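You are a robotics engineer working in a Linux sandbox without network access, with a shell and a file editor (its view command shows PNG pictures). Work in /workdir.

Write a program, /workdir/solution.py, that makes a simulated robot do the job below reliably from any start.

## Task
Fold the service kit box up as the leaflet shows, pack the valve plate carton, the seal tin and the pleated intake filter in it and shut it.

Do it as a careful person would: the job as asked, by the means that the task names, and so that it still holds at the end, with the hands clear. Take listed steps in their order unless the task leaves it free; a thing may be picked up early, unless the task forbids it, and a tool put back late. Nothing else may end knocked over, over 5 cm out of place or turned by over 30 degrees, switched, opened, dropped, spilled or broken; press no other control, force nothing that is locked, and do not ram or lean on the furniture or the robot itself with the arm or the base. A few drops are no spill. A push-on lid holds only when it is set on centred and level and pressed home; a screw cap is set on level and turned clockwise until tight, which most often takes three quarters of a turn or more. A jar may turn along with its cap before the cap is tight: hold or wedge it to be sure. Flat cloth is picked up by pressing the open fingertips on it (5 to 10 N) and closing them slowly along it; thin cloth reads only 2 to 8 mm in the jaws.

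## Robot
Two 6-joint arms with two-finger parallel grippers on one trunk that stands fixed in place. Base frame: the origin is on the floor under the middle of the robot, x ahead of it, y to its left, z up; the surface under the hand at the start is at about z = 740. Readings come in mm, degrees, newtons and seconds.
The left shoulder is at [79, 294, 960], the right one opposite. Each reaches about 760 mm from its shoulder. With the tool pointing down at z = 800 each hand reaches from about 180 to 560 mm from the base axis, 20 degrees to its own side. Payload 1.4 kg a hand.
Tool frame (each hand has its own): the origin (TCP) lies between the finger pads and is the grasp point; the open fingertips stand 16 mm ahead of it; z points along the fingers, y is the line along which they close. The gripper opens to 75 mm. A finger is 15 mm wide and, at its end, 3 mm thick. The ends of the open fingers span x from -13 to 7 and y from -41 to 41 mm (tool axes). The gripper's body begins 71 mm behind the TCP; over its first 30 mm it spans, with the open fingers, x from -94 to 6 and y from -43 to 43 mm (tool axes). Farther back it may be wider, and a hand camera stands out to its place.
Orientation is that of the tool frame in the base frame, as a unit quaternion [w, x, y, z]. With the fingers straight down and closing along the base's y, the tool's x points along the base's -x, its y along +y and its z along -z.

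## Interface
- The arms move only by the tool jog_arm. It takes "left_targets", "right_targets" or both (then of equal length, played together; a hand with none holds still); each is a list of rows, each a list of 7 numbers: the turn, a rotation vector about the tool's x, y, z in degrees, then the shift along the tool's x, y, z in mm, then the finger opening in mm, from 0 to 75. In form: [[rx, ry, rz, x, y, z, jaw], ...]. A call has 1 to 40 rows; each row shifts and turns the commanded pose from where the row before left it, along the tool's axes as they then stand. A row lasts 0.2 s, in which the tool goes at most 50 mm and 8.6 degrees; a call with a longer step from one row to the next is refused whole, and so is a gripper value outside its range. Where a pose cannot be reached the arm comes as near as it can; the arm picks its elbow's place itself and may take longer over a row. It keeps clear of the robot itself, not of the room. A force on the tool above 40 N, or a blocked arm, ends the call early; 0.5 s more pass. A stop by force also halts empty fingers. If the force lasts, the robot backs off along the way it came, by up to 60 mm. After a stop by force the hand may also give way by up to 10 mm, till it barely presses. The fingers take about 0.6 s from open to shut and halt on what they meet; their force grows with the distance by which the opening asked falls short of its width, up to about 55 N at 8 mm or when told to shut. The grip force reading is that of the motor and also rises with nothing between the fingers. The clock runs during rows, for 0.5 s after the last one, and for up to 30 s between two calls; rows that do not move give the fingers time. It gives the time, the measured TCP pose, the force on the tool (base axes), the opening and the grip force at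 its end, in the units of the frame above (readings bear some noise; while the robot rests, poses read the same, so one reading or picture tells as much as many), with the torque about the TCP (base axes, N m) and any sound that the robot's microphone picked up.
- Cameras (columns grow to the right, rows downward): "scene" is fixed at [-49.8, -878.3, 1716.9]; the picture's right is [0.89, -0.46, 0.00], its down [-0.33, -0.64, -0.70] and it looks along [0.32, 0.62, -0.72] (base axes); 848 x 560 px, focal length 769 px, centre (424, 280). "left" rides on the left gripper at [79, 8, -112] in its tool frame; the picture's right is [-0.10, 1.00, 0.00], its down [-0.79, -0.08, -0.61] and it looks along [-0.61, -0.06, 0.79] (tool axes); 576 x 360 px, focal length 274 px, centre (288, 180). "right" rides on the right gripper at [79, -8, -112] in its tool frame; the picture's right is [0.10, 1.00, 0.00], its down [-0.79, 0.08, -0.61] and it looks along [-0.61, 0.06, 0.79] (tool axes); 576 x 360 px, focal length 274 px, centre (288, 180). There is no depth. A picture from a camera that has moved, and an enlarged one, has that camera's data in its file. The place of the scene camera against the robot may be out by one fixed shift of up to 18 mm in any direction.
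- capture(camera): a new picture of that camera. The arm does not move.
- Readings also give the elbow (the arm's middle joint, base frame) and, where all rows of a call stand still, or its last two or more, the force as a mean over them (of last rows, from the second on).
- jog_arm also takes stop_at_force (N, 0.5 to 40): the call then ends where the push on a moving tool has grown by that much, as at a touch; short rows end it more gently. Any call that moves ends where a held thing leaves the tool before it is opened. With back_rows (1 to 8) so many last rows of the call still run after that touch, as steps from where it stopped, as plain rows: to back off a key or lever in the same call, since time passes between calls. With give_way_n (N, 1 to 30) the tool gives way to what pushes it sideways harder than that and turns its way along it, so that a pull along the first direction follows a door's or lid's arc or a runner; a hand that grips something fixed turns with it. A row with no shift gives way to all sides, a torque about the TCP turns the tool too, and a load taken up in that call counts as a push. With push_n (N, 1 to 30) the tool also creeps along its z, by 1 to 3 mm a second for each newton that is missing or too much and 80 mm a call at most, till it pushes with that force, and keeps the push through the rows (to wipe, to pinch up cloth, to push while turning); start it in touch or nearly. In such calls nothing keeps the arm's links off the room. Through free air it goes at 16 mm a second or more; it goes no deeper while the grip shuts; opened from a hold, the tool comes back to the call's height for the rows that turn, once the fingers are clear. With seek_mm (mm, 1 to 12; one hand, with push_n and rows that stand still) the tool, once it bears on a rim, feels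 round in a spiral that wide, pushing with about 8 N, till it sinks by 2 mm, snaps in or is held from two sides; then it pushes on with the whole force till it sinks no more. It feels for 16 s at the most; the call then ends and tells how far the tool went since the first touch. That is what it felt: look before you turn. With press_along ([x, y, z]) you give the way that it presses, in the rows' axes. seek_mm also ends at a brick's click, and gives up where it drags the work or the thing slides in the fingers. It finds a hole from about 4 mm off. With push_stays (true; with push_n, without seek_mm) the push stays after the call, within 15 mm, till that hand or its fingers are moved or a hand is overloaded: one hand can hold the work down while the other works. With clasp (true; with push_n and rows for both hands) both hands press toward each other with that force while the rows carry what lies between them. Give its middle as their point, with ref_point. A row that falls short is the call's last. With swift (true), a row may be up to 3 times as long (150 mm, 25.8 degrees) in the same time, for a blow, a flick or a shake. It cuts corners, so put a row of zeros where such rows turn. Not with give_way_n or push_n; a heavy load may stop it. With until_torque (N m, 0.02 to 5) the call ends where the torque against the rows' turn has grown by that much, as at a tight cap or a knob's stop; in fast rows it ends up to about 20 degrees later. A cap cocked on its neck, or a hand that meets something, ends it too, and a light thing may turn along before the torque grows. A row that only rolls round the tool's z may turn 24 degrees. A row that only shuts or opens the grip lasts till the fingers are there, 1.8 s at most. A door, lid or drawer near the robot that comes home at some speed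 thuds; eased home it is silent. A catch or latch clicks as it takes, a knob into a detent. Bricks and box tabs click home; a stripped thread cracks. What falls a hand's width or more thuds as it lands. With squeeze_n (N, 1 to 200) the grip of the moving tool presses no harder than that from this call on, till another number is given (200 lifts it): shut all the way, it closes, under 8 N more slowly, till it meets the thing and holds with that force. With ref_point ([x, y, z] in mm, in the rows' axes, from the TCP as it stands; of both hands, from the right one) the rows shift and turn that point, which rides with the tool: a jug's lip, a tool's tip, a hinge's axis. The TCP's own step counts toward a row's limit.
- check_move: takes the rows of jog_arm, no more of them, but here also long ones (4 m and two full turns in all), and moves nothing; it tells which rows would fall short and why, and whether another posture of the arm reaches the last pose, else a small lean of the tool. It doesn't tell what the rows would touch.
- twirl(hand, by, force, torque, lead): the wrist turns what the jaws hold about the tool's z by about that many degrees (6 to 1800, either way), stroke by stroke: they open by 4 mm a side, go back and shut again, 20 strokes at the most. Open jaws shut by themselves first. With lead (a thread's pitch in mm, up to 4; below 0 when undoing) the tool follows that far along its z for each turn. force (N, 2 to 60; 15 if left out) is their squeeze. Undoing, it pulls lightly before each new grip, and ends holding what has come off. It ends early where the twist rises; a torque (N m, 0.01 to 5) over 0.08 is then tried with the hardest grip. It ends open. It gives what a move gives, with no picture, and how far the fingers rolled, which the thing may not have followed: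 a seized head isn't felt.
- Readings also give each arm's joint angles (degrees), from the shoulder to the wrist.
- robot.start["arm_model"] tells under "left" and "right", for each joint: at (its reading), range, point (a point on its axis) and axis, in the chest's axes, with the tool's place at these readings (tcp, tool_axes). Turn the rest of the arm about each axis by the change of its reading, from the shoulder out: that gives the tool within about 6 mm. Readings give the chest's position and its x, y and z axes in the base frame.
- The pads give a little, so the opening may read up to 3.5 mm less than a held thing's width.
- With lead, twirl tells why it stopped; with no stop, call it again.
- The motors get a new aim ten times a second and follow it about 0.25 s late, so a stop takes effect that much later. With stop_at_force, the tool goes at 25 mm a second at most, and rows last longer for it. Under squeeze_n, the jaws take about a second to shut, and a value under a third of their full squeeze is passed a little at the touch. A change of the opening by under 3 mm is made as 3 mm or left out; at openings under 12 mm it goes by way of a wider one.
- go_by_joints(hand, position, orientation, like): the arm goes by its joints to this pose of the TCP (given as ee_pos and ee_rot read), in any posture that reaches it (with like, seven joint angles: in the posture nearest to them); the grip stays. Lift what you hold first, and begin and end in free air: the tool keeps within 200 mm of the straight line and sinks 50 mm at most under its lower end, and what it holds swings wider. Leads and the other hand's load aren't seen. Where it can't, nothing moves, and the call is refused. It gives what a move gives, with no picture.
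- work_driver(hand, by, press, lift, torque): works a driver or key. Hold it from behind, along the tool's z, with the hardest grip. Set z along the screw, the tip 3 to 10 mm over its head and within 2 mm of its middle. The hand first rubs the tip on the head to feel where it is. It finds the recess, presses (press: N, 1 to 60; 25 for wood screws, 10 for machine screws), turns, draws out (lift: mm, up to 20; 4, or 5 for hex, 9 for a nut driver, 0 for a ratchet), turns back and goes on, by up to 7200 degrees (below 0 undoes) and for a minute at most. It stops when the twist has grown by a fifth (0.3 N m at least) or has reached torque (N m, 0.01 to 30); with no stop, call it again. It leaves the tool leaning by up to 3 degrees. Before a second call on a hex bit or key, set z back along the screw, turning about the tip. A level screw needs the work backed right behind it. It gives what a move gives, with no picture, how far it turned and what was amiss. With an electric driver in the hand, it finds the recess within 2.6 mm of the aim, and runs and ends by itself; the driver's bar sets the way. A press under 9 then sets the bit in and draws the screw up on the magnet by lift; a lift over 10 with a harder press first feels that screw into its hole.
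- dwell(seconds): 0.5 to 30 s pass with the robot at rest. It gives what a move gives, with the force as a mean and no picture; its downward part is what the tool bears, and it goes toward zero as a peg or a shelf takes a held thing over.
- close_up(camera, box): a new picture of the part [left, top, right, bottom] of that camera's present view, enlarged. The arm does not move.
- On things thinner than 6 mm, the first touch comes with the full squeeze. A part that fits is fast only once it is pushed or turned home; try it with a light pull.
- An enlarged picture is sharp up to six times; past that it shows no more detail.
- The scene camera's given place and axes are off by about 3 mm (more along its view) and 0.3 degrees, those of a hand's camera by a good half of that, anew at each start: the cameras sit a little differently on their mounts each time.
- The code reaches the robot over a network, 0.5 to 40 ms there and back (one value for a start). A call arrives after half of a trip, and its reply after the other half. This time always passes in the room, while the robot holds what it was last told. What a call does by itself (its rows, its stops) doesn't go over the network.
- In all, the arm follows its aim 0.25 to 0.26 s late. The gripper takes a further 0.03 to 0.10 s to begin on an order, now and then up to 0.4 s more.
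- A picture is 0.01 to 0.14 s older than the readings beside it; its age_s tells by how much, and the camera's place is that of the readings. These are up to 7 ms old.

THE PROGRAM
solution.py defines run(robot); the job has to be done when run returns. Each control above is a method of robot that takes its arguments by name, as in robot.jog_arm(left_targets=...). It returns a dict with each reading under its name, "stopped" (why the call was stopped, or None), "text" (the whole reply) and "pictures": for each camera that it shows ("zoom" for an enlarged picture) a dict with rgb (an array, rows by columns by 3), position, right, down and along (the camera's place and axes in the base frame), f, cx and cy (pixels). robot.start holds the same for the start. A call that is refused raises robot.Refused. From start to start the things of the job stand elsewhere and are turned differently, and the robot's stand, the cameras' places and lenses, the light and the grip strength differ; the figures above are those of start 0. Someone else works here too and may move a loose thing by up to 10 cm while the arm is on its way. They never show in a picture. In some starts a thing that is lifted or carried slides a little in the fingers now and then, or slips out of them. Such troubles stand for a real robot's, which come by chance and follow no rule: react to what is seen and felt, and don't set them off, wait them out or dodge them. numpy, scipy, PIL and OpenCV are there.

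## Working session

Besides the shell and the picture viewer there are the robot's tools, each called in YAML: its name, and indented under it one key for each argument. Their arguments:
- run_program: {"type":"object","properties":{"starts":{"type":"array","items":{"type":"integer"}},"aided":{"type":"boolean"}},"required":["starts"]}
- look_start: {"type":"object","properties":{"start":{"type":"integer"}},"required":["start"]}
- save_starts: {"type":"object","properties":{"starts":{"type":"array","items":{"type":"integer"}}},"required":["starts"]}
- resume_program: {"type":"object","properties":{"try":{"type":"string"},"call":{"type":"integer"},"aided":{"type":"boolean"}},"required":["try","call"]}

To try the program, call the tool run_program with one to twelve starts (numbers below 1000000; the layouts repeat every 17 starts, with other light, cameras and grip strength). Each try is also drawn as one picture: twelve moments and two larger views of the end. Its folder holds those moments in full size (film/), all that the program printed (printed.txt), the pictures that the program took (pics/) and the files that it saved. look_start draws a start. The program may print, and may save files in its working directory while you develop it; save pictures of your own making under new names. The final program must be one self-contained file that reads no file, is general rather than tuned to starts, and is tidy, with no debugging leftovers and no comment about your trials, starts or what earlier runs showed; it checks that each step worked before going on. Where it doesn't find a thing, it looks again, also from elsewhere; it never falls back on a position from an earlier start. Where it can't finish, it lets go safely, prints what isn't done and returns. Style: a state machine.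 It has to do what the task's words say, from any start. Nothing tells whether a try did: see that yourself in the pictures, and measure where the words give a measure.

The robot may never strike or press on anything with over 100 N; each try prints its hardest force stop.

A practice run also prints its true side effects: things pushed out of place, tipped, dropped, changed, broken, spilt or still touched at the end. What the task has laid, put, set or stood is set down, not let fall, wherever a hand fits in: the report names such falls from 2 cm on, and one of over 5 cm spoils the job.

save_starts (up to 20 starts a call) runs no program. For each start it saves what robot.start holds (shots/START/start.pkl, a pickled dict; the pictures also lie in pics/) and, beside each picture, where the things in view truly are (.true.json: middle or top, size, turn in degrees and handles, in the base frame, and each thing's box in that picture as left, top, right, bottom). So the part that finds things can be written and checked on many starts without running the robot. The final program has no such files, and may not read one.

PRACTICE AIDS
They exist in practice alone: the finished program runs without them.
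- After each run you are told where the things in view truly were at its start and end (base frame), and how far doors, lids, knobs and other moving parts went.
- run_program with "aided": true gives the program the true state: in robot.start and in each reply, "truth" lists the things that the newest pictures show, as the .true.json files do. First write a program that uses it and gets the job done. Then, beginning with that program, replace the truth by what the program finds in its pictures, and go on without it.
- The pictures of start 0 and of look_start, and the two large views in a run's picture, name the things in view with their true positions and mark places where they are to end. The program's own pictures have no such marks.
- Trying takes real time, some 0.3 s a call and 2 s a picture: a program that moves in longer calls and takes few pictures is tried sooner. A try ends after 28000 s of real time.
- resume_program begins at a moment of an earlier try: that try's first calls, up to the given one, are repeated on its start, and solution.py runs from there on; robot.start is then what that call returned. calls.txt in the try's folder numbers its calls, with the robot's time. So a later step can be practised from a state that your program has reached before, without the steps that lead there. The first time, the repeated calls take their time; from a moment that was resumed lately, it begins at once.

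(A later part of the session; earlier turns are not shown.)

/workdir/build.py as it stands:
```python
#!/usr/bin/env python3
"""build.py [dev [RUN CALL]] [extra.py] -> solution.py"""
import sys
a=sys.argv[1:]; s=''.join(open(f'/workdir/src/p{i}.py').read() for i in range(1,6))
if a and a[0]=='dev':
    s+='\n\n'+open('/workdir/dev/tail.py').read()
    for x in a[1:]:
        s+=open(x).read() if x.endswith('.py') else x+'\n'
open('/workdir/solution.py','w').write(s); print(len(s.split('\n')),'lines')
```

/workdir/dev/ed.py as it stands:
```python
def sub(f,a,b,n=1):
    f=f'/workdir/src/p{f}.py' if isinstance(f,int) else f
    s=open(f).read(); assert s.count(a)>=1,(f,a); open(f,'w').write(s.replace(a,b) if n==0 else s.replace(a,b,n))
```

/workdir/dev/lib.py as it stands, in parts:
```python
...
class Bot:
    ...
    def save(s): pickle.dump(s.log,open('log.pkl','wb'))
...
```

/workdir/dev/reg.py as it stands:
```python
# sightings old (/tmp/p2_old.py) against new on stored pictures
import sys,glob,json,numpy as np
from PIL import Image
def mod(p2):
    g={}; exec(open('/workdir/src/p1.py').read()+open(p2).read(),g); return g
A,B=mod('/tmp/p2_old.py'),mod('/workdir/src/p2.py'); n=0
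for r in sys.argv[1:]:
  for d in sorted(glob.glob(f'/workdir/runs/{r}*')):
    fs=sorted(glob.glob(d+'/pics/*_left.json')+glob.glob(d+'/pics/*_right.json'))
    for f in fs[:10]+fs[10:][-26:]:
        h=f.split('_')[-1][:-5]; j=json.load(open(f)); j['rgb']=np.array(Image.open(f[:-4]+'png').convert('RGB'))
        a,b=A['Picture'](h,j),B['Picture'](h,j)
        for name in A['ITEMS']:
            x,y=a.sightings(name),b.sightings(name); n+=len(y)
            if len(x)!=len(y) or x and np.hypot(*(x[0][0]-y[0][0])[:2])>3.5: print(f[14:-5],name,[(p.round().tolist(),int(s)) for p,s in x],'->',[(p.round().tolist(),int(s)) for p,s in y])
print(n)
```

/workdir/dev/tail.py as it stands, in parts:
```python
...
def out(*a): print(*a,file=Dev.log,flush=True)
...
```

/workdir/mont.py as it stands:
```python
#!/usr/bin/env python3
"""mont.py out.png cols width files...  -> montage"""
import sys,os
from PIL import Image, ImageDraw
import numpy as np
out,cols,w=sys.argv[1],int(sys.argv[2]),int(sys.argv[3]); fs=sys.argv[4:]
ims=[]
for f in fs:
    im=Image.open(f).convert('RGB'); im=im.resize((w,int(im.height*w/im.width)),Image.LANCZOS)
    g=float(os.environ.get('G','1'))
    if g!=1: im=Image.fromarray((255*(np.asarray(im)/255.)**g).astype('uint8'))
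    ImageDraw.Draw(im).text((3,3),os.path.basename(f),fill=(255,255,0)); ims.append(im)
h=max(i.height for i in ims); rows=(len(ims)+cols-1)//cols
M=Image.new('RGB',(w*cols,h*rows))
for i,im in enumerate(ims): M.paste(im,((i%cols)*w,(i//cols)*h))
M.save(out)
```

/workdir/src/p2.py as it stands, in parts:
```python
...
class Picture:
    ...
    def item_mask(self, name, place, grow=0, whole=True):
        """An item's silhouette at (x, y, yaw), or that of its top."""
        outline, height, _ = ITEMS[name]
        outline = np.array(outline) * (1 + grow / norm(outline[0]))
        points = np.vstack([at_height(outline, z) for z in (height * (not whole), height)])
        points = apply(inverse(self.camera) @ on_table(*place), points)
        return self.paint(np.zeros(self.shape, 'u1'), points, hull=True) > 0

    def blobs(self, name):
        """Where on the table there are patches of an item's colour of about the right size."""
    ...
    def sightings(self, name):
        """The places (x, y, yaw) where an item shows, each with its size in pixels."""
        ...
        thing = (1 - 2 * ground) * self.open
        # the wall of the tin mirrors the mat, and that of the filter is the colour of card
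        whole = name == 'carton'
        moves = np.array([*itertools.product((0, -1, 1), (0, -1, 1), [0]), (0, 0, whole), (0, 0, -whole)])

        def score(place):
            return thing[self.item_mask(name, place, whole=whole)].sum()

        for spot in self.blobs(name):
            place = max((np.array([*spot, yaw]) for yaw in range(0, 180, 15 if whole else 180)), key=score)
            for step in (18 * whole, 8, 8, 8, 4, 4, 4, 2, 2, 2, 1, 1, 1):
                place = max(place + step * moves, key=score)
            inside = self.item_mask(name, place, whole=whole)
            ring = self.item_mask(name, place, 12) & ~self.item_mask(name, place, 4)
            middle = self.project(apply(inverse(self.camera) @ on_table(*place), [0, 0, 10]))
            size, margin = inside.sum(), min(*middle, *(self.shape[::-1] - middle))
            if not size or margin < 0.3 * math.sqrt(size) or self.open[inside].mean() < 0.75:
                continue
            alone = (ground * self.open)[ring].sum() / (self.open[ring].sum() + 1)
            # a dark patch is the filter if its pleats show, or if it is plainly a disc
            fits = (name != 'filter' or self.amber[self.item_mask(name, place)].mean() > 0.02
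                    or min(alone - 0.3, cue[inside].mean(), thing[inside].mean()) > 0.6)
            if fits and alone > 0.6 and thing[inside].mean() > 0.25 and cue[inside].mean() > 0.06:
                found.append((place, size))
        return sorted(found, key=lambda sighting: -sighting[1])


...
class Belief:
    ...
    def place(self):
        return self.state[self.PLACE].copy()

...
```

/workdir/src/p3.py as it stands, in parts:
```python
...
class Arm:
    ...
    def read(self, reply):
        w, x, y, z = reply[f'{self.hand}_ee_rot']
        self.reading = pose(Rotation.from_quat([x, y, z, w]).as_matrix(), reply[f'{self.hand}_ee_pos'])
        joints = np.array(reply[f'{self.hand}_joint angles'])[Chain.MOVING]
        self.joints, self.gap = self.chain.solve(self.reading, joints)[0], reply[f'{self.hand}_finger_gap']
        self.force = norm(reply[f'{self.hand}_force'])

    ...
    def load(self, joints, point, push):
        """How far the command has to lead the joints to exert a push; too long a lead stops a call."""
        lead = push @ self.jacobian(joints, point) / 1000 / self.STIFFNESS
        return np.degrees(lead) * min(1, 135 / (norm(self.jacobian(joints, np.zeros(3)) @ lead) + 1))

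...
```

```bash
cd /workdir && sed -n 350,704p src/p5.py
```

```text
        self.belief.doubt({name: (0, 120)})
        self.go(hand, way(edge, low), arc(first), speed=4)
        angles = np.arange(first, 182, 3)
        path, reached, gain = np.array([arc(angle).spot for angle in angles]), first, 1
        for _ in range(14):
            self.go(hand, *[arc(min(reached + ahead, stop + 10, 180), gain, reached)
                            for ahead in (10, 20)], speed=6)
            was, reached = reached, angles[np.linalg.norm(path - arm.spot, axis=1).argmin()]
            gain += 0.2 if reached < was + 8 else -0.3 if reached > was + 30 else -0.2 * (gain > 1.1)
            gain = np.clip(gain, 0.5, 1.8)
            if reached >= stop or reached > stop - 16 and gain > 1.3:
                break
        rest = max(first, 0.65 * reached - 8 * (reached < 100))
        if 'side' in name and reached > 100:  # the longer a crease is held, the less it springs back
            self.go(hand, arc(136, 2), speed=6)
            self.rig.wait(12)
            rest = 81
        self.rig.wait(3 if reached > 100 else 1)
        self.belief.expect({name: rest}, 8)
        out = width * cos(rest) + 12
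        self.go(hand, arm.way().raised(4), way(out, top + 3), way(out, 70), speed=15, rest=2)

    # ------------------------------------------------------------ moving the box

    @property
    def home(self):
        """The place where the hands best reach what is still to be folded."""
        far_side = self.belief.angles[signed('side', -self.near)]
        return np.array([366 if far_side < 45 else 386, -25 * self.near, 90 + 90 * self.near])

    def at_home(self, exactly):
        x, y, yaw = self.belief.place - self.home
        return abs(x) < (12 if exactly else 40) and abs(y) < (25 if exactly else 35) and abs(wrap(yaw)) < 8

    def wall_way(self, name, hand, z, jaw):
        return Station(self, hand, name, 35 * self.own_side(hand), 15).way(4, z, 5, 0, jaw)

    def easiest_drag(self, names):
        def ease(name, hand):
            way = self.wall_way(name, hand, 27, 50)
            there = way.moved(on_table(*self.home) @ inverse(self.belief.box))
            return self.arms[hand].ease(way, way.raised(50), there) - 6 * self.failures[name, hand]

        return max(itertools.product(sorted(names), HANDS), key=lambda pair: ease(*pair))

    def drag(self, name, hand):
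        """Take the box by a standing side and slide it home."""
        self.approach(hand, self.wall_way(name, hand, 75, 50))
        self.go(hand, self.wall_way(name, hand, 27, 50), rest=1)
        require(0.5 < self.rig.grip(hand, 0, 30) < 8, 'the fingers missed the side')
        self.belief.disturb(6, 3, self.home)
        self.go(hand, self.arms[hand].way().raised(4), self.wall_way(name, hand, 31, 0),
                self.wall_way(name, hand, 27, 0), speed=15, swing=4, rest=2)
        self.rig.grip(hand, 50)
        self.go(hand, self.wall_way(name, hand, 80, 50), rest=2)
        self.look(hand)

    # ------------------------------------------------------------ ears and front wall

    def turn_ear(self, end, sign):
        """Take a standing ear from above and turn it in about its crease."""
        name, side = signed(f'{end} ear', sign), signed('side', sign)
        hand, hold, stop, toward = ((self.rear, Hold(24 * self.near, -30, 33), 155, 1) if end == 'back'
                                    else (self.front, Hold(0, 150, 15), 138, -1))
        near, now = sign == self.near, self.belief.angles[name]
        first = now  # the wrist may not reach round to the ear as it stands

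        def way(angle, z=31, jaw=0, wall=88):
            spot = apply(panel_frames({side: wall, name: angle})[name],
                         [sign * (85 + min(z, 45)), toward * (104 if near else 112), CARD / 2])
            camera = toward * panel_frames({side: wall, name: max(angle, first)})[name][:2, 1]
            lean, camera = (-12 * camera, -camera) if near else ((0, 0), camera)
            return self.way([*spot[:2], z], lean, camera, jaw=jaw)

        while first < now + 40 and self.arms[hand].ease(way(now)) < 3:
            first += 5
        self.approach(hand, way(now, 65, 44, self.belief.angles[side]), hold)
        wall, now = min(88, self.belief.angles[side] + 4), self.belief.angles[name]
        self.go(hand, way(now, 31, 44, wall), speed=15, rest=1)
        self.go(hand, way((now + max(now, first)) / 2, 31, 25, wall + 2))
        self.belief.doubt({name: (0, 100)})
        require(0.5 < self.rig.grip(hand, 0, 25) < 9, 'the fingers missed the ear')
        self.go(hand, *map(way, np.linspace(max(now, first), stop, 9)), swing=8, rest=2)
        self.rig.wait(4)
        require(self.arms[hand].gap > 0.5, 'the ear has slipped out')
        rest = 0.62 * (stop - 10)
        self.belief.expect({name: rest}, 2, sure=True)
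        self.go(hand, *map(way, np.linspace(stop, rest + 3, 4)[1:]), *[way(rest + 3, 31, 30, wall)] * 3,
                way(rest + 3, 70, 30, wall), swing=8, speed=20, squeeze_n=200)

    def rock(self):
        """Tip the box up by a front ear, so that the table bends the front wall's crease."""
        hand, sign = self.front, self.near

        def way(seat, tip=0, z=34, jaw=0, push=0):
            """seat presses the side upright and the ear's foot on the bottom."""
            motion = (about([0, -71.6, 0], [tip, 0, 0]) @ about([sign * 86.5, 0, 1.5], [0, -sign * seat, 0])
                      @ about([sign * 88, -68, 0], [0, 0, -0.3 * sign * seat]))
            tool = self.way([sign * 47, -72, z], frame=self.belief.box @ motion).tool
            return Way(tool, push=(0, 0, -push), jaw=jaw)

        self.approach(hand, way(0, z=74, jaw=40))
        self.go(hand, way(0, jaw=40), speed=15, rest=1)
        require(0.5 < self.rig.grip(hand, 0, 30) < 9, 'the fingers missed the ear')
        self.go(hand, way(14), way(14, push=8), swing=4, rest=1)
        self.belief.doubt({'front': (0, 45)})
        self.belief.disturb(4, 2)
        self.put_back = lambda: self.go(hand, way(14), speed=15, swing=4)
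        for tip in (10, 20, 30, 38):
            self.go(hand, way(14, tip, push=8), speed=15, swing=3)
        self.rig.wait(3)
        self.belief.expect({'front': 16}, 6)
        self.go(hand, *[way(14, tip, push=8) for tip in (30, 23, 15, 8, 0)], way(14), way(4),
                speed=20, swing=5, rest=1)
        self.put_back = None
        self.rig.grip(hand, 40)
        self.go(hand, way(4, z=84, jaw=40), rest=2)
        self.look(hand)

    def curl(self):
        """With the front wall held flat, bend the crease at its top."""
        hand = self.front

        def way(y, z, push=(0, 0), lean=34):
            return self.way([-10 * self.near, y, z], (0, -lean), push=(0, *push), jaw=0)

        self.approach(hand, way(-202, 45))
        if self.belief.angles['front'] <= 10:
            return
        self.go(hand, way(-187, 10), way(-164, 10), speed=12, rest=2)
        self.hold(self.rear, Hold(19 * self.near, -99, 28), 16)
        self.belief.doubt({'front': (0, 30), 'top': (0, 80)})
        self.go(hand, way(-156, 14, (2, 1)), way(-146, 24, (4, 2)), way(-134, 33, (5, 1)), speed=5)
        for y, z in ((-122, 37), (-112, 35), (-106, 32)):
            self.rig.track(hand, way(y, z, lean=38), 9)
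        self.rig.wait(3)
        self.belief.expect({'front': 12, 'top': 60, 'inner': 3}, 5)
        self.go(hand, way(-142, 34), way(-167, 25), speed=15)

    def hook(self):
        """Take the inner wall from above and bend it in; a pull keeps the softer crease from giving."""
        hand = self.front

        def way(angle, crease, along=12, jaw=0, pull=0):
            box, crease = self.belief.box, np.array([3 * self.near, *crease])
            tips = crease + along * np.array([0, -cos(angle), sin(angle)])
            tool = self.way(tips, (0, angle - 90)).tool @ about(TIP, [0, -26, 0])
            return Way(tool, apply(inverse(tool) @ box, crease), box[:3, :3] @ [0, -pull, -pull / 8], jaw)

        def resting(along, jaw):
            angle = self.belief.angles
            crease = apply(panel_frames(angle)['inner'], [0, -126.6, CARD / 2])[1:]
            return way(angle['front'] + angle['top'] + angle['inner'], crease, along, jaw)

        self.approach(hand, resting(75, 44), Hold(0, 150, 15))
        if self.belief.angles['top'] <= 35:
            return
        self.go(hand, resting(12, 44), speed=15, rest=1)
        require(0.5 < self.rig.grip(hand, 0, 30) < 9, 'the fingers missed the inner wall')
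        self.rig.grip(hand, 0)
        self.belief.doubt({'front': (0, 30), 'top': (30, 80), 'inner': (0, 60)})
        self.go(hand, way(88, (-120, 10), pull=8), swing=4)
        self.go(self.rear, self.arms[self.rear].way(self.belief.box[:3, :3] @ [0, 7, -23]))
        sweep = (100, 12), (110, 13), (118, 14.2), (125, 15.8), (131, 17.5), (137, 19)
        self.go(hand, *[way(angle, (-120, 10), pull=pull) for angle, pull in sweep], swing=2)
        self.rig.wait(2.5)
        self.belief.expect({'front': 8, 'top': 56, 'inner': 27}, 5)
        self.go(hand, way(110, (-121, 11), pull=8), resting(12, 0), swing=4, rest=1)
        self.rig.grip(hand, 44)
        self.go(hand, resting(75, 44), rest=2)

    def roll(self):
        """One fingertip raises the front wall, the other turns the inner wall down over the ears."""
        hand, arm = self.front, self.arms[self.front]

        def lift(front, force=0):
            wall, normal = np.array([[-cos(front), sin(front)], [-sin(front), -cos(front)]])
            y, z = (-71.6, 1.5) + np.interp(front, [10, 40, 85], [45, 40, 34]) * wall + 4 * normal
            return self.way([8 * self.near, y, max(z, 4)], (0, -36 - front / 12),
                            push=(0, *(-force * normal)), jaw=75, finger=(0, -1))

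        def way(tip, other, push=(0, 0)):
            run, rise = np.subtract(tip, other)
            return self.way([8 * self.near, *tip], (0, -slope(rise, run)), push=(0, *push),
                            jaw=math.hypot(run, rise), finger=(0, 1))

        def before(front, y, z=0):
            return lift(front).moved(pose(np.eye(3), self.belief.box[:3, :3] @ [0, -y, z]))

        self.approach(hand, before(10, 55, 66), Hold(25 * self.near, 14, 24))
        first = self.belief.angles['front']
        self.go(hand, before(first, 50, 18), before(first, 22), speed=15, rest=2)
        self.rig.settle(hand)
        self.belief.doubt({'front': (0, 90), 'top': (15, 75), 'inner': (20, 75)})
        self.go(hand, before(first, 6), lift(first + 5, 2), speed=5)
        self.go(hand, lift(first + 20, 4), speed=5)
        for front in np.arange(first + 35, 78, 15):
            self.rig.track(hand, lift(front), 8)
        self.rig.track(hand, lift(83), 8, tries=3)
        ahead = arm.push @ self.belief.box[:3, 1]
        self.go(hand, way((-39, 70), (-80, 34), (ahead, -1)), speed=5, squeeze_n=9)
        self.go(hand, way((-38, 56), (-79, 32), (ahead - 3, -4)), speed=5)
        for push in range(6, 20, 3):
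            self.go(hand, way((-38, 40), (-78, 29), (0, -push)), speed=5, rest=1)
            if arm.spot[2] < TABLE + 42:
                break
        self.go(hand, way((-44, 27), (-77, 24), (0, -8)), speed=5)
        self.go(hand, self.astride(-61, 20, 29, 8), self.astride(-61, 7, 28, 9), speed=4, rest=1)
        require(arm.spot[2] < TABLE + 24, 'the inner wall does not go down')
        self.pinch()

    def astride(self, y, z, jaw, push=0):
        return self.way([8 * self.near, y, z], (0, -3), push=(0, 0, -push), jaw=jaw)

    def pinch(self):
        """Squeeze the double wall shut, then ease off and stroke its tabs down into their slots."""
        hand = self.front
        self.go(hand, self.astride(-63, 9, 27))
        self.rig.grip(hand, 0, 30)
        self.rig.grip(hand, 0)
        self.go(hand, self.astride(-69, 8, 0), rest=2)
        require(5 < self.arms[hand].gap < 12, 'the double wall does not shut')
        self.rig.grip(hand, 6)
        self.rig.grip(hand, 9.3)
        self.go(hand, self.astride(-69, 2, 9.3, 12), speed=3, rest=2)
        self.go(hand, self.astride(-69, 8, 9.3))
        self.rig.grip(hand, 36)
        self.go(hand, self.astride(-69, 90, 36))
        self.expect_locked()

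    def expect_locked(self):
        walls = 'front', 'top', 'inner', 'side+', 'side-', 'front ear+', 'front ear-'
        self.belief.expect(dict.fromkeys(walls, 90), 2, sure=True)

    def seat(self):
        """Press on the double wall till its tabs click home; if they do not, pinch it again."""
        hand = self.front

        def way(z, push=0):
            return self.way([0, -65.5, z], camera=(0, -1), push=(0, 0, -push), jaw=0)

        self.approach(hand, way(80))
        self.go(hand, way(60), rest=2)
        self.rig.settle(hand)
        self.go(hand, way(52), way(52, 10), way(52, 22), speed=5, rest=3)
        self.go(hand, way(52), way(85))
        if not self.seated:
            self.hover(hand, self.astride(-63, 75, 40))
            self.go(hand, self.astride(-63, 9, 40), speed=12, rest=1)
            self.pinch()

    # ------------------------------------------------------------ back wall and lid

    def tip(self):
        """Tip the box over backward by its double wall, so that the table bends the back wall up."""
        hand = self.rear

        def way(angle, load=1.0):
            box, down = self.belief.box, load * np.interp(angle, [0, 50], [4, 9])
            tool = self.way([0, -68, 25], frame=box @ about([0, 71.6, 1.5], [-angle, 0, 0])).tool
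            return Way(tool, apply(inverse(tool) @ box, [0, 71.6 + 200 / down, 0]),
                       box[:3, :3] @ [0, 0.3 * down, -down])

        self.approach(hand, self.way([0, -68, 75], jaw=50))
        self.go(hand, self.way([0, -68, 25], jaw=50), speed=15, rest=1)
        require(6 < self.rig.grip(hand, 0, 30) < 13, 'the fingers missed the double wall')
        self.rig.grip(hand, 0)
        self.belief.doubt({'back': (0, 50)})
        self.belief.disturb(4, 2)
        self.put_back = lambda: self.go(hand, self.way([0, -68, 25]), speed=15, swing=4)
        for angle in (10, 25, 40, 55, 72):
            self.go(hand, way(angle), speed=15, swing=5)
        self.rig.wait(4)
        self.belief.expect({'back': 28, 'lid': 1}, 4)
        self.go(hand, *[way(angle, 0.4) for angle in (58, 43, 29, 14, 0)], speed=18, rest=1)
        self.go(hand, self.way([0, -68, 25]))
        self.put_back = None
        self.rig.grip(hand, 50)
        self.go(hand, self.way([0, -68, 90], jaw=50), rest=2)
        self.look(hand)

    def behind(self, y, z, lean, push):
        """The open rear hand, its lower fingertip behind the back wall and its upper over the lid."""
        return self.way([0, y, z], (0, lean), push=(0, *push), jaw=58, finger=(0, 1))

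    def shut(self):
        self.raise_back()
        self.tuck()
        self.park(self.rear)
        self.rig.wait(3)
        self.belief.expect({'back': 88, 'lid': 91, 'flap': 88, 'wing+': 92, 'wing-': 92}, 3)
        self.belief.disturb(8, 2)
        self.go(self.front, self.upright(300, 130 * self.near, 200), rest=2)
        self.look(self.front)

    def raise_back(self):
        """One hand pins the double wall; the other raises the back wall and leans the lid in."""
        def pin(y, z, push=(0, 0)):
            return self.way([0, y, z], (0, -42), push=(0, *push), jaw=0)

        self.approach(self.front, pin(-87, 85))
        self.go(self.front, pin(-66, 66), speed=20, rest=2)
        self.rig.settle(self.front)
        self.go(self.front, pin(-66, 53), pin(-66, 53, (0, -6)), speed=4, rest=1)
        self.go(self.front, pin(-66, 53, (3, -18)))
        require(self.arms[self.front].spot[2] > TABLE + 45, 'the finger slid off the double wall')
        self.hover(self.rear, self.behind(290, 110, 56, (0, 0)))
        self.go(self.rear, self.behind(290, 20, 56, (0, 0)), speed=30, rest=1)
        self.belief.doubt({'back': (20, 92), 'lid': (0, 96)})
        path = (233, 20, 0), (193, 57, -1), (148, 46, -1), (108, 40, -3), (70, 38, -6)
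        self.go(self.rear, *[self.behind(y, z, 56, (push, -1)) for y, z, push in path], speed=10)
        self.go(self.rear, self.behind(70, 37, 50, (-6, -3)), self.behind(71, 37, 46, (-3, -4)),
                speed=10, swing=3)
        self.go(self.front, pin(-66, 53), pin(-86, 68), pin(-126, 103), speed=15)

    def tuck(self):
        """One finger leads the lid down while the other turns the flap in behind the double wall."""
        front, rear = self.front, self.rear

        def way(y, z, lean, push=(0, 0)):
            return self.way([8 * self.near, y, z], (0, -lean), push=(0, *push), jaw=45, finger=(0, -1))

        def back(lean, push):
            return self.behind(71, 37, lean, (-push, -4))

        flap = panel_frames({'back': 90, 'lid': 63, 'flap': self.belief.angles['flap']})['flap']
        y, z = apply(flap, [0, 280, 0])[1:] + [-8, 1]
        lean = math.degrees(math.asin(np.clip((65.5 - 0.51 * y - z) / 45, -0.5, 0.7)))
        self.go(front, way(-150, 165, 20), way(y, 165, lean), way(y, 135, lean))
        self.go(front, way(y, z, lean), speed=12, rest=2)
        self.rig.settle(front)
        self.belief.doubt({'flap': (10, 100)})
        self.rig.move({front: [way(y + 8, z - 1, lean, (1, 0)), way(-60, z - 4, 14, (2.5, 0)),
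                               way(-53, 91, 15, (3.3, 0))],
                       rear: [back(46, 3), back(46, 5)]}, speed=5, rest=1)
        self.rig.track(front, way(-53, 91, 15), 4.5, tries=2, tolerance=3)
        push = self.arms[front].push @ self.belief.box[:3, 1]
        self.rig.move({front: [way(-54, 73, 14, (push, -1)), way(-55, 60, 10, (push, -2))],
                       rear: [back(42, 5), back(37, 5)]}, speed=6, rest=1)
        tucked = self.arms[front].spot[2] < TABLE + 72
        if tucked:
            self.rig.move({front: [way(-65, 61, 10, (1, -2)), way(-79, 62, 10, (0, -2))],
                           rear: [back(37, 3), back(37, 2)]}, speed=5)
            self.go(front, way(-77, 57, 3, (0, -4)), way(-75, 51, 1, (0, -8)), speed=5, rest=2)
            self.go(rear, self.behind(71, 37, 37, (0, 0)), self.behind(131, 67, 37, (0, 0)))
            self.go(front, way(-75, 51, 1), way(-90, 140, 1))
        else:
            self.go(front, way(-70, 90, 15), way(-150, 165, 20), speed=12)
            self.go(rear, self.behind(71, 37, 46, (0, 0)), self.behind(200, 60, 56, (0, 0)), speed=12)
        self.belief.expect({'back': 75, 'lid': 65}, 10)
        require(tucked, 'the flap has caught on the double wall')


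def run(robot):
    Job(robot).run()
```

```bash
cd /workdir && python mont.py /tmp/m.png 2 576 runs/101_start33/pics/474_right.png runs/101_start28/pics/075_left.png runs/101_start27/pics/532_right.png runs/101_start33/pics/489_right.png && cat dev/ed.py && cat src/p3.py
```

```text
def sub(f,a,b,n=1):
    f=f'/workdir/src/p{f}.py' if isinstance(f,int) else f
    s=open(f).read(); assert s.count(a)>=1,(f,a); open(f,'w').write(s.replace(a,b) if n==0 else s.replace(a,b,n))


# ---------------------------------------------------------------- motion

def opposite(hand):
    return HANDS[1 - HANDS.index(hand)]


def hand_for(place):
    return 'left' if place[1] > 0 else 'right'


class Way:
    """A way point: the tool's pose, the point of it that works, its push and the jaws' opening."""

    WRIST, CAMERA = np.array([-44, 0, -170]), np.array([79, 0, -112])
    RIM = along_outline([(6, 46), (-94, 46), (-94, -46), (6, -46), (6, 46)], 10)[0]
    BODY = np.vstack([RIM + [0, 0, -71], RIM + [0, 0, -105], CAMERA + 25 * np.r_[np.eye(3), -np.eye(3)]])

    def __init__(self, tool, point=TIP, push=(0, 0, 0), jaw=None):
        self.tool, self.jaw = tool, jaw
        self.point, self.push = np.array(point, float), np.array(push, float)

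    @property
    def spot(self):
        return apply(self.tool, self.point)

    def moved(self, motion):
        return Way(motion @ self.tool, self.point, self.push, self.jaw)

    def raised(self, height):
        return self.moved(pose(np.eye(3), [0, 0, height]))

    def room(self, points):
        """How far the hand's body and camera are from these points."""
        return cdist(apply(self.tool, self.BODY), points).min()

    def room_from(self, other):
        """How far the hand is from one at another way point; the robot keeps the wrists apart."""
        wrists = norm(apply(self.tool, self.WRIST) - apply(other.tool, self.WRIST))
        return min(self.room(apply(other.tool, self.BODY)), wrists - 160)


class Arm:
    """One soft arm: what it reads, what it was told and what it takes to get it somewhere."""

    STIFFNESS = np.array([80, 80, 80, 10, 10, 10])  # N m per radian
    GIVE = 0.6  # mm per N that the readings run ahead of a loaded fingertip
    # the balls (x, y, z, radius) that the robot keeps off its stand
    BULK = np.array([(*Way.WRIST, 60), (*Way.CAMERA, 30), (-44, 75, -86, 15), (-44, -75, -86, 15)])

    def __init__(self, start, hand):
        self.hand, self.chain = hand, Chain(start, hand)
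        self.read(start)
        self.told(self.reading, 75)
        self.halt()
        self.lost = False  # after a stop, the robot's command is known only roughly
        self.last_seen, self.errors, self.point = self.joints, np.zeros(6), TIP
        self.mount = self.lens = inverse(self.reading) @ Picture(hand, start['pictures'][hand]).read
        self.sense = np.zeros(6)  # which way each joint moved last
        self.friction = np.array([[0.25, 1.3, 0.3, 0.4, 0.55, 0.6], [0.25, 1.2, 1.1, 0.4, 0.55, 0.6]])

    def read(self, reply):
        w, x, y, z = reply[f'{self.hand}_ee_rot']
        self.reading = pose(Rotation.from_quat([x, y, z, w]).as_matrix(), reply[f'{self.hand}_ee_pos'])
        joints = np.array(reply[f'{self.hand}_joint angles'])[Chain.MOVING]
        self.joints, self.gap = self.chain.solve(self.reading, joints)[0], reply[f'{self.hand}_finger_gap']
        self.force = norm(reply[f'{self.hand}_force'])

    def told(self, tool, jaw):
        self.command, self.jaw = tool, jaw
        self.sent = self.chain.solve(tool, self.joints)[0]

    def halt(self):
        self.wanted, self.push = self.joints, np.zeros(3)

    def tool(self, joints):
        return self.chain.forward(joints + self.errors)

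    def way(self, push=(0, 0, 0), jaw=None):
        """The way point that the arm is aiming at, with another push or opening."""
        return Way(self.tool(self.wanted), self.point, push, jaw)

    @property
    def spot(self):
        """Where the working point truly is."""
        return apply(self.tool(self.joints), self.point) - self.GIVE * self.push

    def solve(self, tool, near=None):
        if near is None:
            x, y, _ = tool[:3, 3] - self.chain.points[0]
            near = np.array([slope(y, x), 35, 75, 60, 90, 0])
        return self.chain.solve(tool, near, self.errors)

    def reach(self, tool, near=None):
        joints, miss = self.solve(tool, near)
        require(miss < 8, f'the {self.hand} hand cannot reach {tool[:3, 3].round()}')
        return joints

    def nearest(self, way, near):
        """The way point, or the nearest one within reach."""
        return Way(self.tool(self.solve(way.tool, near)[0]), way.point, way.push, way.jaw)

    def forearm(self, way):
        """Points along the forearm and on to the wrist, with the hand at a way point."""
        elbow, end, wrist = self.chain.links(self.solve(way.tool)[0] + self.errors)[2][2:5]
        return np.vstack([np.linspace(elbow, end, 12), wrist])

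    def ease(self, *ways):
        """The least room, roughly in degrees, to a joint's limit, full stretch or the stand."""
        room = [25]
        for way in ways:
            joints, miss = self.solve(way.tool)
            room += [*(joints - self.chain.low - miss), *(self.chain.high - joints - miss),
                     joints[2] - 25 - miss]
            for tool in (way.tool, self.chain.forward(joints + self.load(joints, way.point, way.push))):
                x, y, z = apply(tool, self.BULK[:, :3]).T
                beyond = np.maximum([x - 158, abs(y) - 436, abs(z - 848) - 23], 0)
                room += list((np.linalg.norm(beyond, axis=0) - self.BULK[:, 3]) / 2)
        return min(room)

    def jacobian(self, joints, point):
        tool, jacobian, _ = self.chain.links(joints + self.errors)
        return jacobian[:3] + np.cross(jacobian[3:].T, tool[:3, :3] @ point).T

    def load(self, joints, point, push):
        """How far the command has to lead the joints to exert a push; too long a lead stops a call."""
        lead = push @ self.jacobian(joints, point) / 1000 / self.STIFFNESS
        return np.degrees(lead) * min(1, 135 / (norm(self.jacobian(joints, np.zeros(3)) @ lead) + 1))

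    def order(self, joints, point, push):
        """The command that brings the joints there against their friction, and exerts the push."""
        self.sense = np.clip(self.sense + 5 * (joints - self.wanted), -1, 1)
        self.wanted, self.point, self.push = joints, point, push
        drag = (self.friction[0] * (self.sense + 1) + self.friction[1] * (self.sense - 1)) / 2
        aims = joints + self.load(joints, point, push) + drag
        return self.chain.forward(np.clip(aims, self.chain.low + 0.5, self.chain.high - 0.5))

    def learn_friction(self, before):
        """After a free move: how far each joint that moved has stayed behind its command."""
        lag, went = self.sent - self.joints, self.joints - before
        for i, most in enumerate([1.2, 2.2, 2.2, 1.2, 1.2, 1.2]):
            if abs(went[i]) > 0.3 and self.sense[i] == np.sign(went[i]) and abs(lag[i]) < most:
                side = int(went[i] < 0)
                self.friction[side, i] += 0.4 * (lag[i] * self.sense[i] - self.friction[side, i])


class Rig:
    """Moves both arms through way points."""

    FORCE = 34  # pushes are kept to this reading, well short of the one that stops a call

    def __init__(self, robot):
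        self.robot = robot
        self.arms = {hand: Arm(robot.start, hand) for hand in HANDS}
        self.clicks = 0  # how many have been heard

    def call(self, name, **arguments):
        try:
            reply = getattr(self.robot, name)(**arguments)
        except self.robot.Refused as refusal:
            raise Trouble(str(refusal))
        self.clicks += ''.join(re.findall('heard:.*', reply['text'])).count('click')
        if 'left_ee_pos' in reply:
            for arm in self.arms.values():
                arm.read(reply)
        return reply

    def picture(self, hand):
        return Picture(hand, self.call('capture', camera=hand)['pictures'][hand])

    def wait(self, seconds):
        self.call('dwell', seconds=seconds)

    def move(self, plan, speed=25, swing=6, rest=0, **options):
        """Go through each hand's way points, by at most speed mm and swing degrees a row."""
        arms = {hand: self.arms[hand] for hand in plan}
        last = {hand: arm.way(arm.push, arm.jaw) for hand, arm in arms.items()}
        joints, path = {hand: arm.wanted for hand, arm in arms.items()}, []
        for i in range(max(map(len, plan.values()))):
            ways = {hand: copy.copy(ways[min(i, len(ways) - 1)]) for hand, ways in plan.items()}
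            count = 1
            for hand, way in ways.items():
                way.jaw = last[hand].jaw if way.jaw is None else way.jaw
                most = max(12, norm(arms[hand].push) + self.FORCE - arms[hand].force)
                way.push = way.push * min(1, most / (norm(way.push) + 1e-6))
                count = max(count, norm((way.tool - last[hand].tool)[:3, 3]) / speed,
                            norm(turn_between(last[hand].tool, way.tool)) / swing,
                            norm(way.push - last[hand].push) / 5)
            for t in np.linspace(0, 1, math.ceil(count - 1e-6) + 1)[1:]:
                path.append({})
                for hand, way in ways.items():
                    was = last[hand]
                    joints[hand] = (arms[hand].reach(way.tool, joints[hand]) if t == 1 else
                                    arms[hand].solve(blend(was.tool, way.tool, t), joints[hand])[0])
                    jaw = was.jaw + t * (way.jaw - was.jaw) if was.jaw and way.jaw else way.jaw
                    path[-1][hand] = joints[hand], way.point, was.push + t * (way.push - was.push), jaw
            last = ways
        goals = [{hand: (arms[hand].order(*aim), jaw) for hand, (*aim, jaw) in step.items()}
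                 for step in path]
        self.play(goals + goals[-1:] * rest, rest > 1, **options)

    def grip(self, hand, jaw, squeeze=200):
        self.play([{hand: (self.arms[hand].command, jaw)}], squeeze_n=squeeze)
        return self.arms[hand].gap

    def settle(self, hand):
        """Nudge the joints that friction holds short of their aims."""
        arm = self.arms[hand]
        for _ in range(3):
            if norm(arm.spot - arm.way().spot) < 1.5:
                return
            error = arm.wanted - arm.joints
            sense, off = np.sign(error), abs(error) > [0.08, 0.08, 0.08, 0.15, 0.15, 0.4]
            friction = np.where(error > 0, *arm.friction)
            stuck = (arm.sent - arm.joints) * sense > friction - 0.2
            aims = np.where(stuck, arm.sent + np.clip(error, -1, 1), arm.wanted + sense * friction)
            arm.sense = np.where(off, sense, arm.sense)
            self.play([{hand: (arm.chain.forward(np.where(off, aims, arm.sent)), arm.jaw)}] * 2, True)

    def track(self, hand, way, most=12, tries=1, tolerance=2):
        """Go to a way point under an unknown load: what the tool falls short by adds to its push."""
        arm = self.arms[hand]
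        for i in range(tries):
            miss, jacobian = arm.way().spot - arm.spot, arm.jacobian(arm.wanted, arm.point)
            if i and norm(miss) < tolerance:
                return
            push = arm.push + 0.7 * np.linalg.solve(jacobian / arm.STIFFNESS @ jacobian.T / 1000, miss)
            push *= min(1, most / (norm(push) + 1e-6))
            self.move({hand: [Way(way.tool, way.point, push, way.jaw)]}, speed=6, swing=5)

    def rows(self, goals):
        """The goals, with more in between where a step would be too long for one row."""
        rows, last = [], {hand: (self.arms[hand].command, None) for hand in goals[0]}
        for goal in goals:
            count = max(max(norm((tool - last[hand][0])[:3, 3]) / 49,
                            norm(turn_between(last[hand][0], tool)) / 8.5, 1)
                        for hand, (tool, _) in goal.items())
            rows += [{hand: (blend(last[hand][0], tool, t), jaw) for hand, (tool, jaw) in goal.items()}
                     for t in np.linspace(0, 1, math.ceil(count) + 1)[1:]]
            last = goal
        return rows

    def jog(self, rows, **options):
        """One call of jog_arm. Returns how many rows were done, and why the next one was not."""
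        for hand in rows[0]:
            tools = [self.arms[hand].command] + [row[hand][0] for row in rows]
            options[f'{hand}_targets'] = [
                np.r_[turn_between(a, b), (inverse(a) @ b)[:3, 3], np.clip(row[hand][1], 0, 75)].tolist()
                for a, b, row in zip(tools, tools[1:], rows)]
        reply = self.call('jog_arm', **options)
        short = re.search(r'\w+ hand out of reach.*', reply['text'])
        stop = reply['stopped'] or short and short[0]
        at = re.search(r'row (\d+)', stop or '')
        row = min(int(at[1]), len(rows)) if at else len(rows)
        for hand, arm in self.arms.items():
            tool, jaw = rows[row - 1].get(hand, (arm.command, arm.jaw))
            if reply['stopped']:
                tool, arm.lost = arm.reading, True
            elif short := re.search(f'{hand} hand out of reach.*?short by ([0-9.]+)', reply['text']):
                last = rows[row - 2][hand][0] if row > 1 else arm.command
                part = float(short[1]) / (norm((tool - last)[:3, 3]) + 0.1)
                tool, arm.lost = blend(tool, last, min(part, 1)), True
            arm.told(tool, jaw)
        return row - bool(stop), stop

    def anchor(self, hand):
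        """In free air: give the command outright if it is not known."""
        arm = self.arms[hand]
        if arm.lost:
            like = np.zeros(7)
            like[Chain.MOVING] = arm.sent
            turned = np.roll(Rotation.from_matrix(arm.command[:3, :3]).as_quat(), 1)
            with contextlib.suppress(Trouble):
                self.call('go_by_joints', hand=hand, position=arm.command[:3, 3].tolist(),
                          orientation=turned.tolist(), like=like.tolist())
                arm.lost = False

    def play(self, goals, learn=False, **options):
        """Command the goals, each {hand: (pose, opening)}, and go on after harmless stops."""
        before, stops = {hand: self.arms[hand].joints for hand in goals[0]}, 0
        while goals:
            rows = self.rows(goals)
            pushing = {hand: (arm.command, arm.jaw) for hand, arm in self.arms.items() if arm.push.any()}
            done, stop = self.jog(rows[:40], **options)
            goals, stops = rows[done:], stops + bool(stop)
            if stop and (stops > 3 or not self.remedy(stop, list(before))):
                for hand in before:
                    self.arms[hand].halt()
                raise Trouble(stop)
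            if stop and pushing and 'other arm' not in stop:
                goals = self.resumed([{**pushing, **row} for row in rows], done, pushing)
        for hand, joints in before.items():
            if learn and not self.arms[hand].push.any():
                self.arms[hand].learn_friction(joints)

    def resumed(self, rows, done, pushing):
        """The rows still to do, led by some that slowly build up the pushes which a stop took off."""
        last = rows[done - 1] if done else {**rows[0], **pushing}
        return [{hand: (blend(self.arms[hand].reading, tool, t), jaw) for hand, (tool, jaw) in last.items()}
                for t in np.linspace(0, 1, 9)[1:]] + rows[done:]

    def remedy(self, stop, hands):
        """Whether the rows can go on: the touch was meant or harmless, or room has been made."""
        if 'held thing left' in stop:
            return self.arms[re.search('left|right', stop)[0]].jaw > 5
        if 'force' in stop or 'blocked' in stop:
            return all(norm(self.arms[hand].push) > 8 for hand in hands)
        if 'other arm' not in stop or len(hands) > 1:
            return False
        arm, other = self.arms[hands[0]], self.arms[opposite(hands[0])]
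        away = apply(other.reading, Way.WRIST) - apply(arm.reading, Way.WRIST)
        way = other.way(other.push)
        way = way.moved(about(way.spot, 6 * unit(np.cross([0, 0, 1], away))))
        if other.ease(way) < 0:
            return False
        self.move({other.hand: [way]}, swing=3)
        return True
```

View /tmp/m.png

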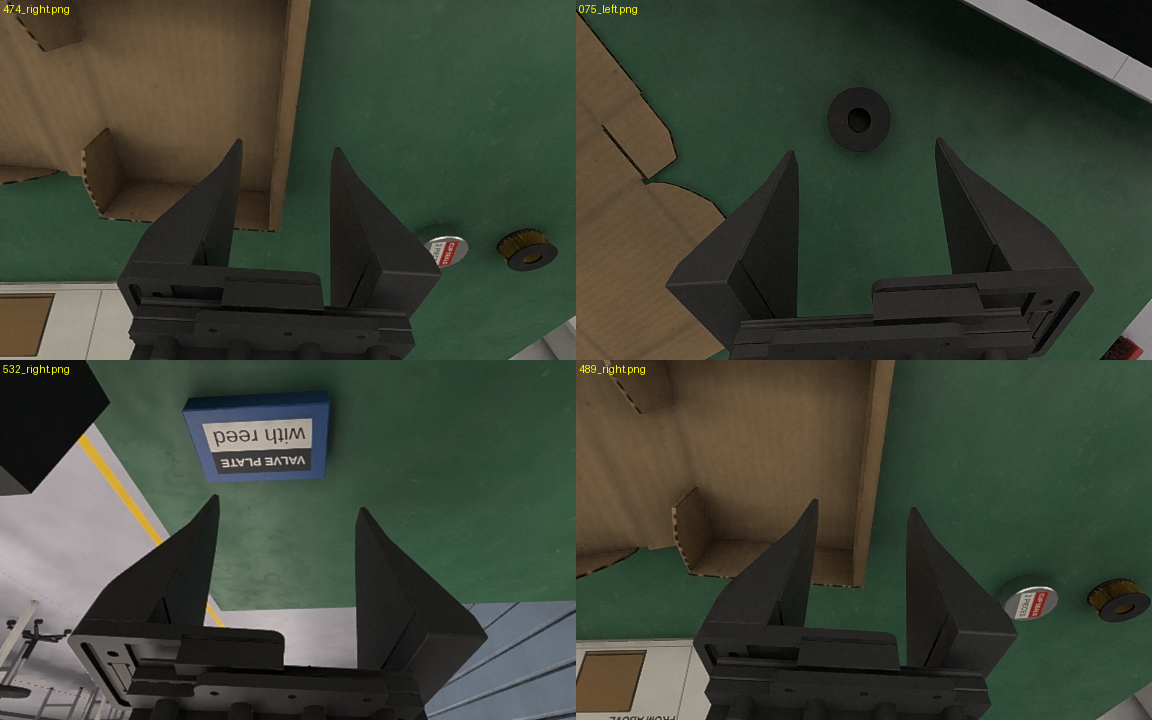

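```bash
cd /workdir && cat > /tmp/dbg.py <<'E'
import json,numpy as np
from PIL import Image
src=open('/workdir/src/p1.py').read()+open('/workdir/src/p2.py').read()
src=src.replace("            if fits and alone","            print(name,place.round(),size,round(alone,2),fits,thing[inside].mean().round(2),cue[inside].mean().round(2))\n            if fits and alone")
g={};exec(src,g)
for f,name in (('101_start27/pics/532_right','carton'),('101_start33/pics/474_right','filter'),('101_start28/pics/075_left','filter')):
    f='/workdir/runs/'+f+'.json'
    h=f.split('_')[-1][:-5]; j=json.load(open(f)); j['rgb']=np.array(Image.open(f[:-4]+'png').convert('RGB'))
    p=g['Picture'](h,j); print(f, list(p.blobs(name))); s=p.sightings(name)
    if name=='carton':
        Image.fromarray((np.dstack([p.cues['carton'],p.mat,p.card])*255).astype('u1')).save('/tmp/c.png')
E
python /tmp/dbg.py
```

```text
/workdir/runs/101_start27/pics/532_right.json [array([ 225.38757236, -472.15795822])]
carton [ 221. -482.   98.] 11142 0.55 True 0.39 0.22
/workdir/runs/101_start33/pics/474_right.json [array([463.29203126,   5.8908571 ]), array([487.90499204,  97.99156945]), array([509.08269823, 298.56350242]), array([591.63789819,  82.93092617])]
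filter [514. 303.   0.] 1077 1.0 True 0.48 0.71
filter [593.  79.   0.] 769 0.92 True 0.77 0.78
/workdir/runs/101_start28/pics/075_left.json [array([156.25613869, 230.13564465]), array([130.27162267, 269.75971201]), array([326.35021967,  -1.5309182 ]), array([254.31855709, 147.01893644])]
filter [138. 254.   0.] 3566 0.58 False 0.59 0.15
filter [138. 253.   0.] 3530 0.58 False 0.59 0.15
filter [362.  26.   0.] 2462 0.98 False -0.86 0.05
filter [255. 147.   0.] 3096 1.0 True 0.83 0.87
```

View /tmp/c.png

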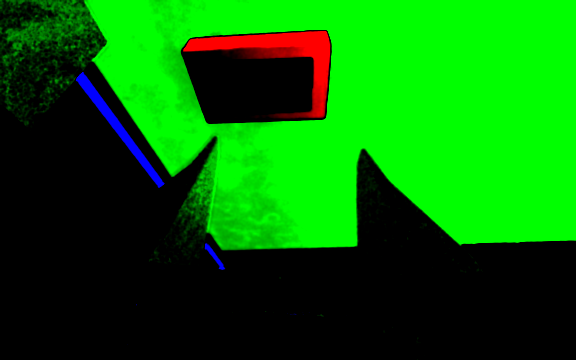

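```bash
cd /workdir && python - <<'E'
exec(open('dev/ed.py').read())
sub(2,"""        for spot in self.blobs(name):
            place = max((np.array([*spot, yaw]) for yaw in range(0, 180, 15 if whole else 180)), key=score)
            for step in (18 * whole, 8, 8, 8, 4, 4, 4, 2, 2, 2, 1, 1, 1):
                place = max(place + step * moves, key=score)
""","""        def fitted(place):
            for step in (18 * whole, 8, 8, 8, 8, 4, 4, 4, 2, 2, 2, 1, 1, 1):
                place = max(place + step * moves, key=score)
            return place

        for spot in self.blobs(name):
            place = max((fitted([*spot, yaw]) for yaw in range(0, 180, 45 if whole else 180)), key=score)
""")
sub(2,"""            # a dark patch is the filter if its pleats show, or if it is plainly a disc
            fits = (name != 'filter' or self.amber[self.item_mask(name, place)].mean() > 0.02
                    or min(alone - 0.3, cue[inside].mean(), thing[inside].mean()) > 0.6)
""","""            # a dark patch is the filter if its pleats show, or if from close by it is plainly a disc
            fits = (name != 'filter' or self.amber[self.item_mask(name, place)].mean() > 0.02
                    or size > 1500 and min(alone - 0.3, cue[inside].mean(), thing[inside].mean()) > 0.6)
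""")
E
python /tmp/dbg.py; time python dev/reg.py 101
```

```text
/workdir/runs/101_start27/pics/532_right.json [array([ 225.38757236, -472.15795822])]
carton [ 209. -498.    5.] 11496 0.95 True 1.0 0.29
/workdir/runs/101_start33/pics/474_right.json [array([463.29203126,   5.8908571 ]), array([487.90499204,  97.99156945]), array([509.08269823, 298.56350242]), array([591.63789819,  82.93092617])]
filter [514. 303.   0.] 1077 1.0 True 0.48 0.71
filter [593.  79.   0.] 769 0.92 False 0.77 0.78
/workdir/runs/101_start28/pics/075_left.json [array([156.25613869, 230.13564465]), array([130.27162267, 269.75971201]), array([326.35021967,  -1.5309182 ]), array([254.31855709, 147.01893644])]
filter [138. 254.   0.] 3566 0.58 False 0.59 0.15
filter [138. 253.   0.] 3530 0.58 False 0.59 0.15
filter [362.  26.   0.] 2462 0.98 False -0.86 0.05
filter [255. 147.   0.] 3096 1.0 True 0.83 0.87
101_start17/pics/059_left carton [([410.0, -389.0, 94.0], 1692)] -> [([415.0, -394.0, -8.0], 1815)]
101_start17/pics/560_left carton [] -> [([353.0, -48.0, 84.0], 6295)]
101_start26/pics/605_left carton [] -> [([349.0, -51.0, 84.0], 6467)]
101_start27/pics/003_right carton [([282.0, -514.0, 94.0], 4780)] -> []
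101_start27/pics/532_right carton [] -> [([209.0, -498.0, 5.0], 11496)]
101_start28/pics/033_left carton [] -> [([276.0, -499.0, 46.0], 1125)]
101_start28/pics/048_left carton [] -> [([276.0, -498.0, 47.0], 1060)]
101_start28/pics/062_left carton [([293.0, -490.0, 92.0], 912)] -> [([277.0, -496.0, 47.0], 1095)]
101_start28/pics/075_left filter [] -> [([255.0, 147.0, 0.0], 3096)]
101_start28/pics/087_left filter [] -> [([254.0, 147.0, 0.0], 3092)]
101_start28/pics/100_left filter [] -> [([255.0, 147.0, 0.0], 3131)]
101_start30/pics/002_left carton [([549.0, -362.0, 161.0], 1147)] -> [([546.0, -365.0, -7.0], 1093)]
101_start30/pics/430_left filter [] -> [([330.0, 74.0, 0.0], 627)]
101_start30/pics/570_left filter [([429.0, -91.0, 0.0], 1349)] -> []
101_start32/pics/551_left carton [([356.0, -17.0, 84.0], 7503)] -> []
270
real	1m9.451s
user	1m8.472s
sys	0m0.737s
```

```bash
cd /workdir && cat > /tmp/dbg.py <<'E'
import json,numpy as np,sys,cv2
from PIL import Image
src=open('/workdir/src/p1.py').read()+open('/workdir/src/p2.py').read()
src=src.replace("            if fits and alone","            print(name,place.round(),size,'alone',round(alone,2),fits,'thing',thing[inside].mean().round(2),'cue',cue[inside].mean().round(2),'amber',self.amber[self.item_mask(name, place)].mean().round(3)); M.append(inside)\n            if fits and alone")
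src=src.replace("                continue\n            alone","                print('  skip',place.round(),size,margin.round(),self.open[inside].mean().round(2)); M.append(inside); continue\n            alone")
g={'M':[]};exec(src,g); out=[]
for a in sys.argv[1:]:
    r,n,name=a.split(':'); f=f'/workdir/runs/{r}/pics/{n}.json'
    h=f.split('_')[-1][:-5]; j=json.load(open(f)); j['rgb']=np.array(Image.open(f[:-4]+'png').convert('RGB'))
    g['M'].clear(); p=g['Picture'](h,j); print(f); s=p.sightings(name); im=j['rgb'].copy()
    for m in g['M']: cv2.drawContours(im,cv2.findContours(m.astype('u1'),0,1)[0],-1,(255,255,0),1)
    out.append(im)
if len(out)%2: out.append(0*im)
Image.fromarray(np.vstack([np.hstack(out[i:i+2]) for i in range(0,len(out),2)])).save('/tmp/c.png')
E
cp /tmp/dbg.py dev/it.py; python dev/it.py 101_start27:003_right:carton 101_start30:430_left:filter 101_start30:570_left:filter 101_start32:551_left:carton
```

```text
/workdir/runs/101_start27/pics/003_right.json
  skip [ 264. -502.    3.] 3401 11.0 1.0
/workdir/runs/101_start30/pics/430_left.json
filter [330.  74.   0.] 627 alone 0.7 True thing 0.66 cue 0.71 amber 0.095
filter [358. -76.   0.] 229 alone 0.5 False thing 0.96 cue 0.96 amber 0.002
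/workdir/runs/101_start30/pics/570_left.json
filter [354.  20.   0.] 5269 alone 0.32 False thing 1.0 cue 0.32 amber 0.0
filter [351.  21.   0.] 5270 alone 0.37 False thing 1.0 cue 0.34 amber 0.0
filter [424. -94.   0.] 1298 alone 0.59 True thing 0.58 cue 0.79 amber 0.483
/workdir/runs/101_start32/pics/551_left.json
  skip [342.  -3.   2.] 5758 15.0 1.0
```

View /tmp/c.png

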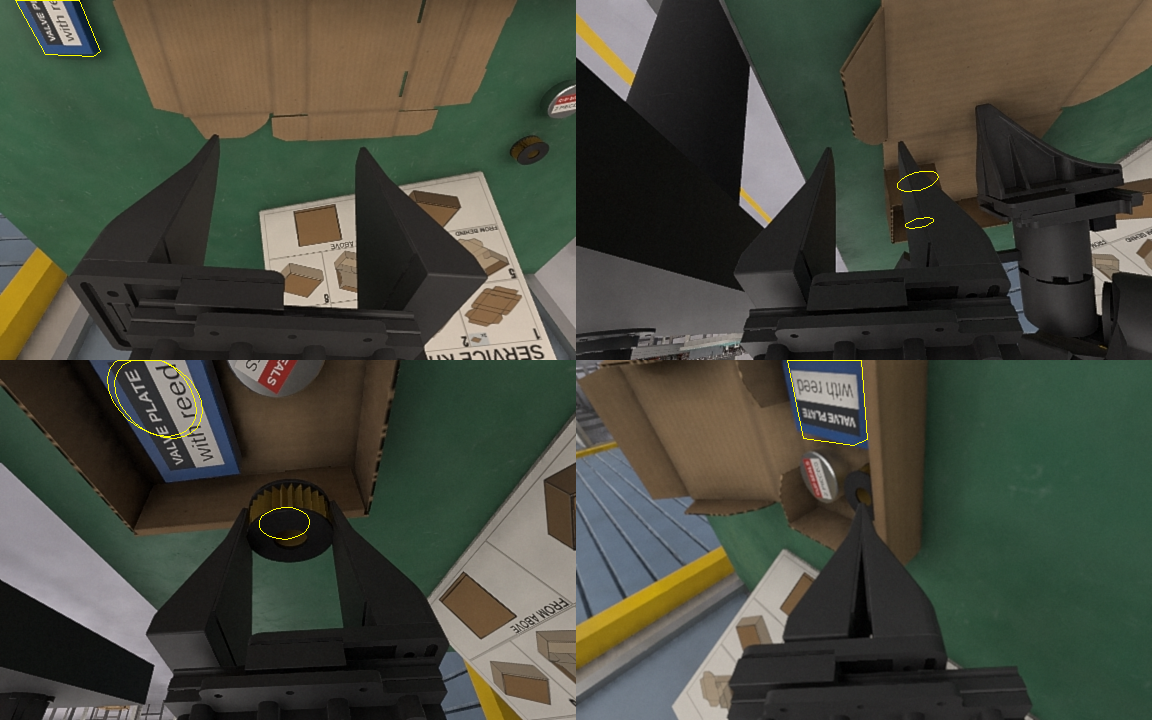

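```bash
cd /workdir && python build.py dev && (python dev/dry.py 0,6,11 | tail -12) && python build.py dev "STOP=lambda j,name: len(Dev.troubles)>5 or Dev.states>46" && cp -r src bak/src_102
```

```text
1975 lines
== 0 end: calls 463 clock 718.6000000000191 states 27
   ['move_aside filter', 'pry side- right', 'drag side- right', 'pry side+ right']
   shut: r J4 1
== 6 end: calls 471 clock 727.0000000000209 states 28
   ['move_aside filter', 'pry side+ right', 'drag side+ right', 'pry side- right', 'drag side- right']
   turn_ear front 1: l J6 1 ; shut: r J4 1
== 11 end: calls 479 clock 753.6000000000245 states 28
   ['move_aside tin', 'move_aside filter', 'pry side+ right', 'drag side+ right', 'pry side- left']
   shut: l J4 1
1976 lines
```

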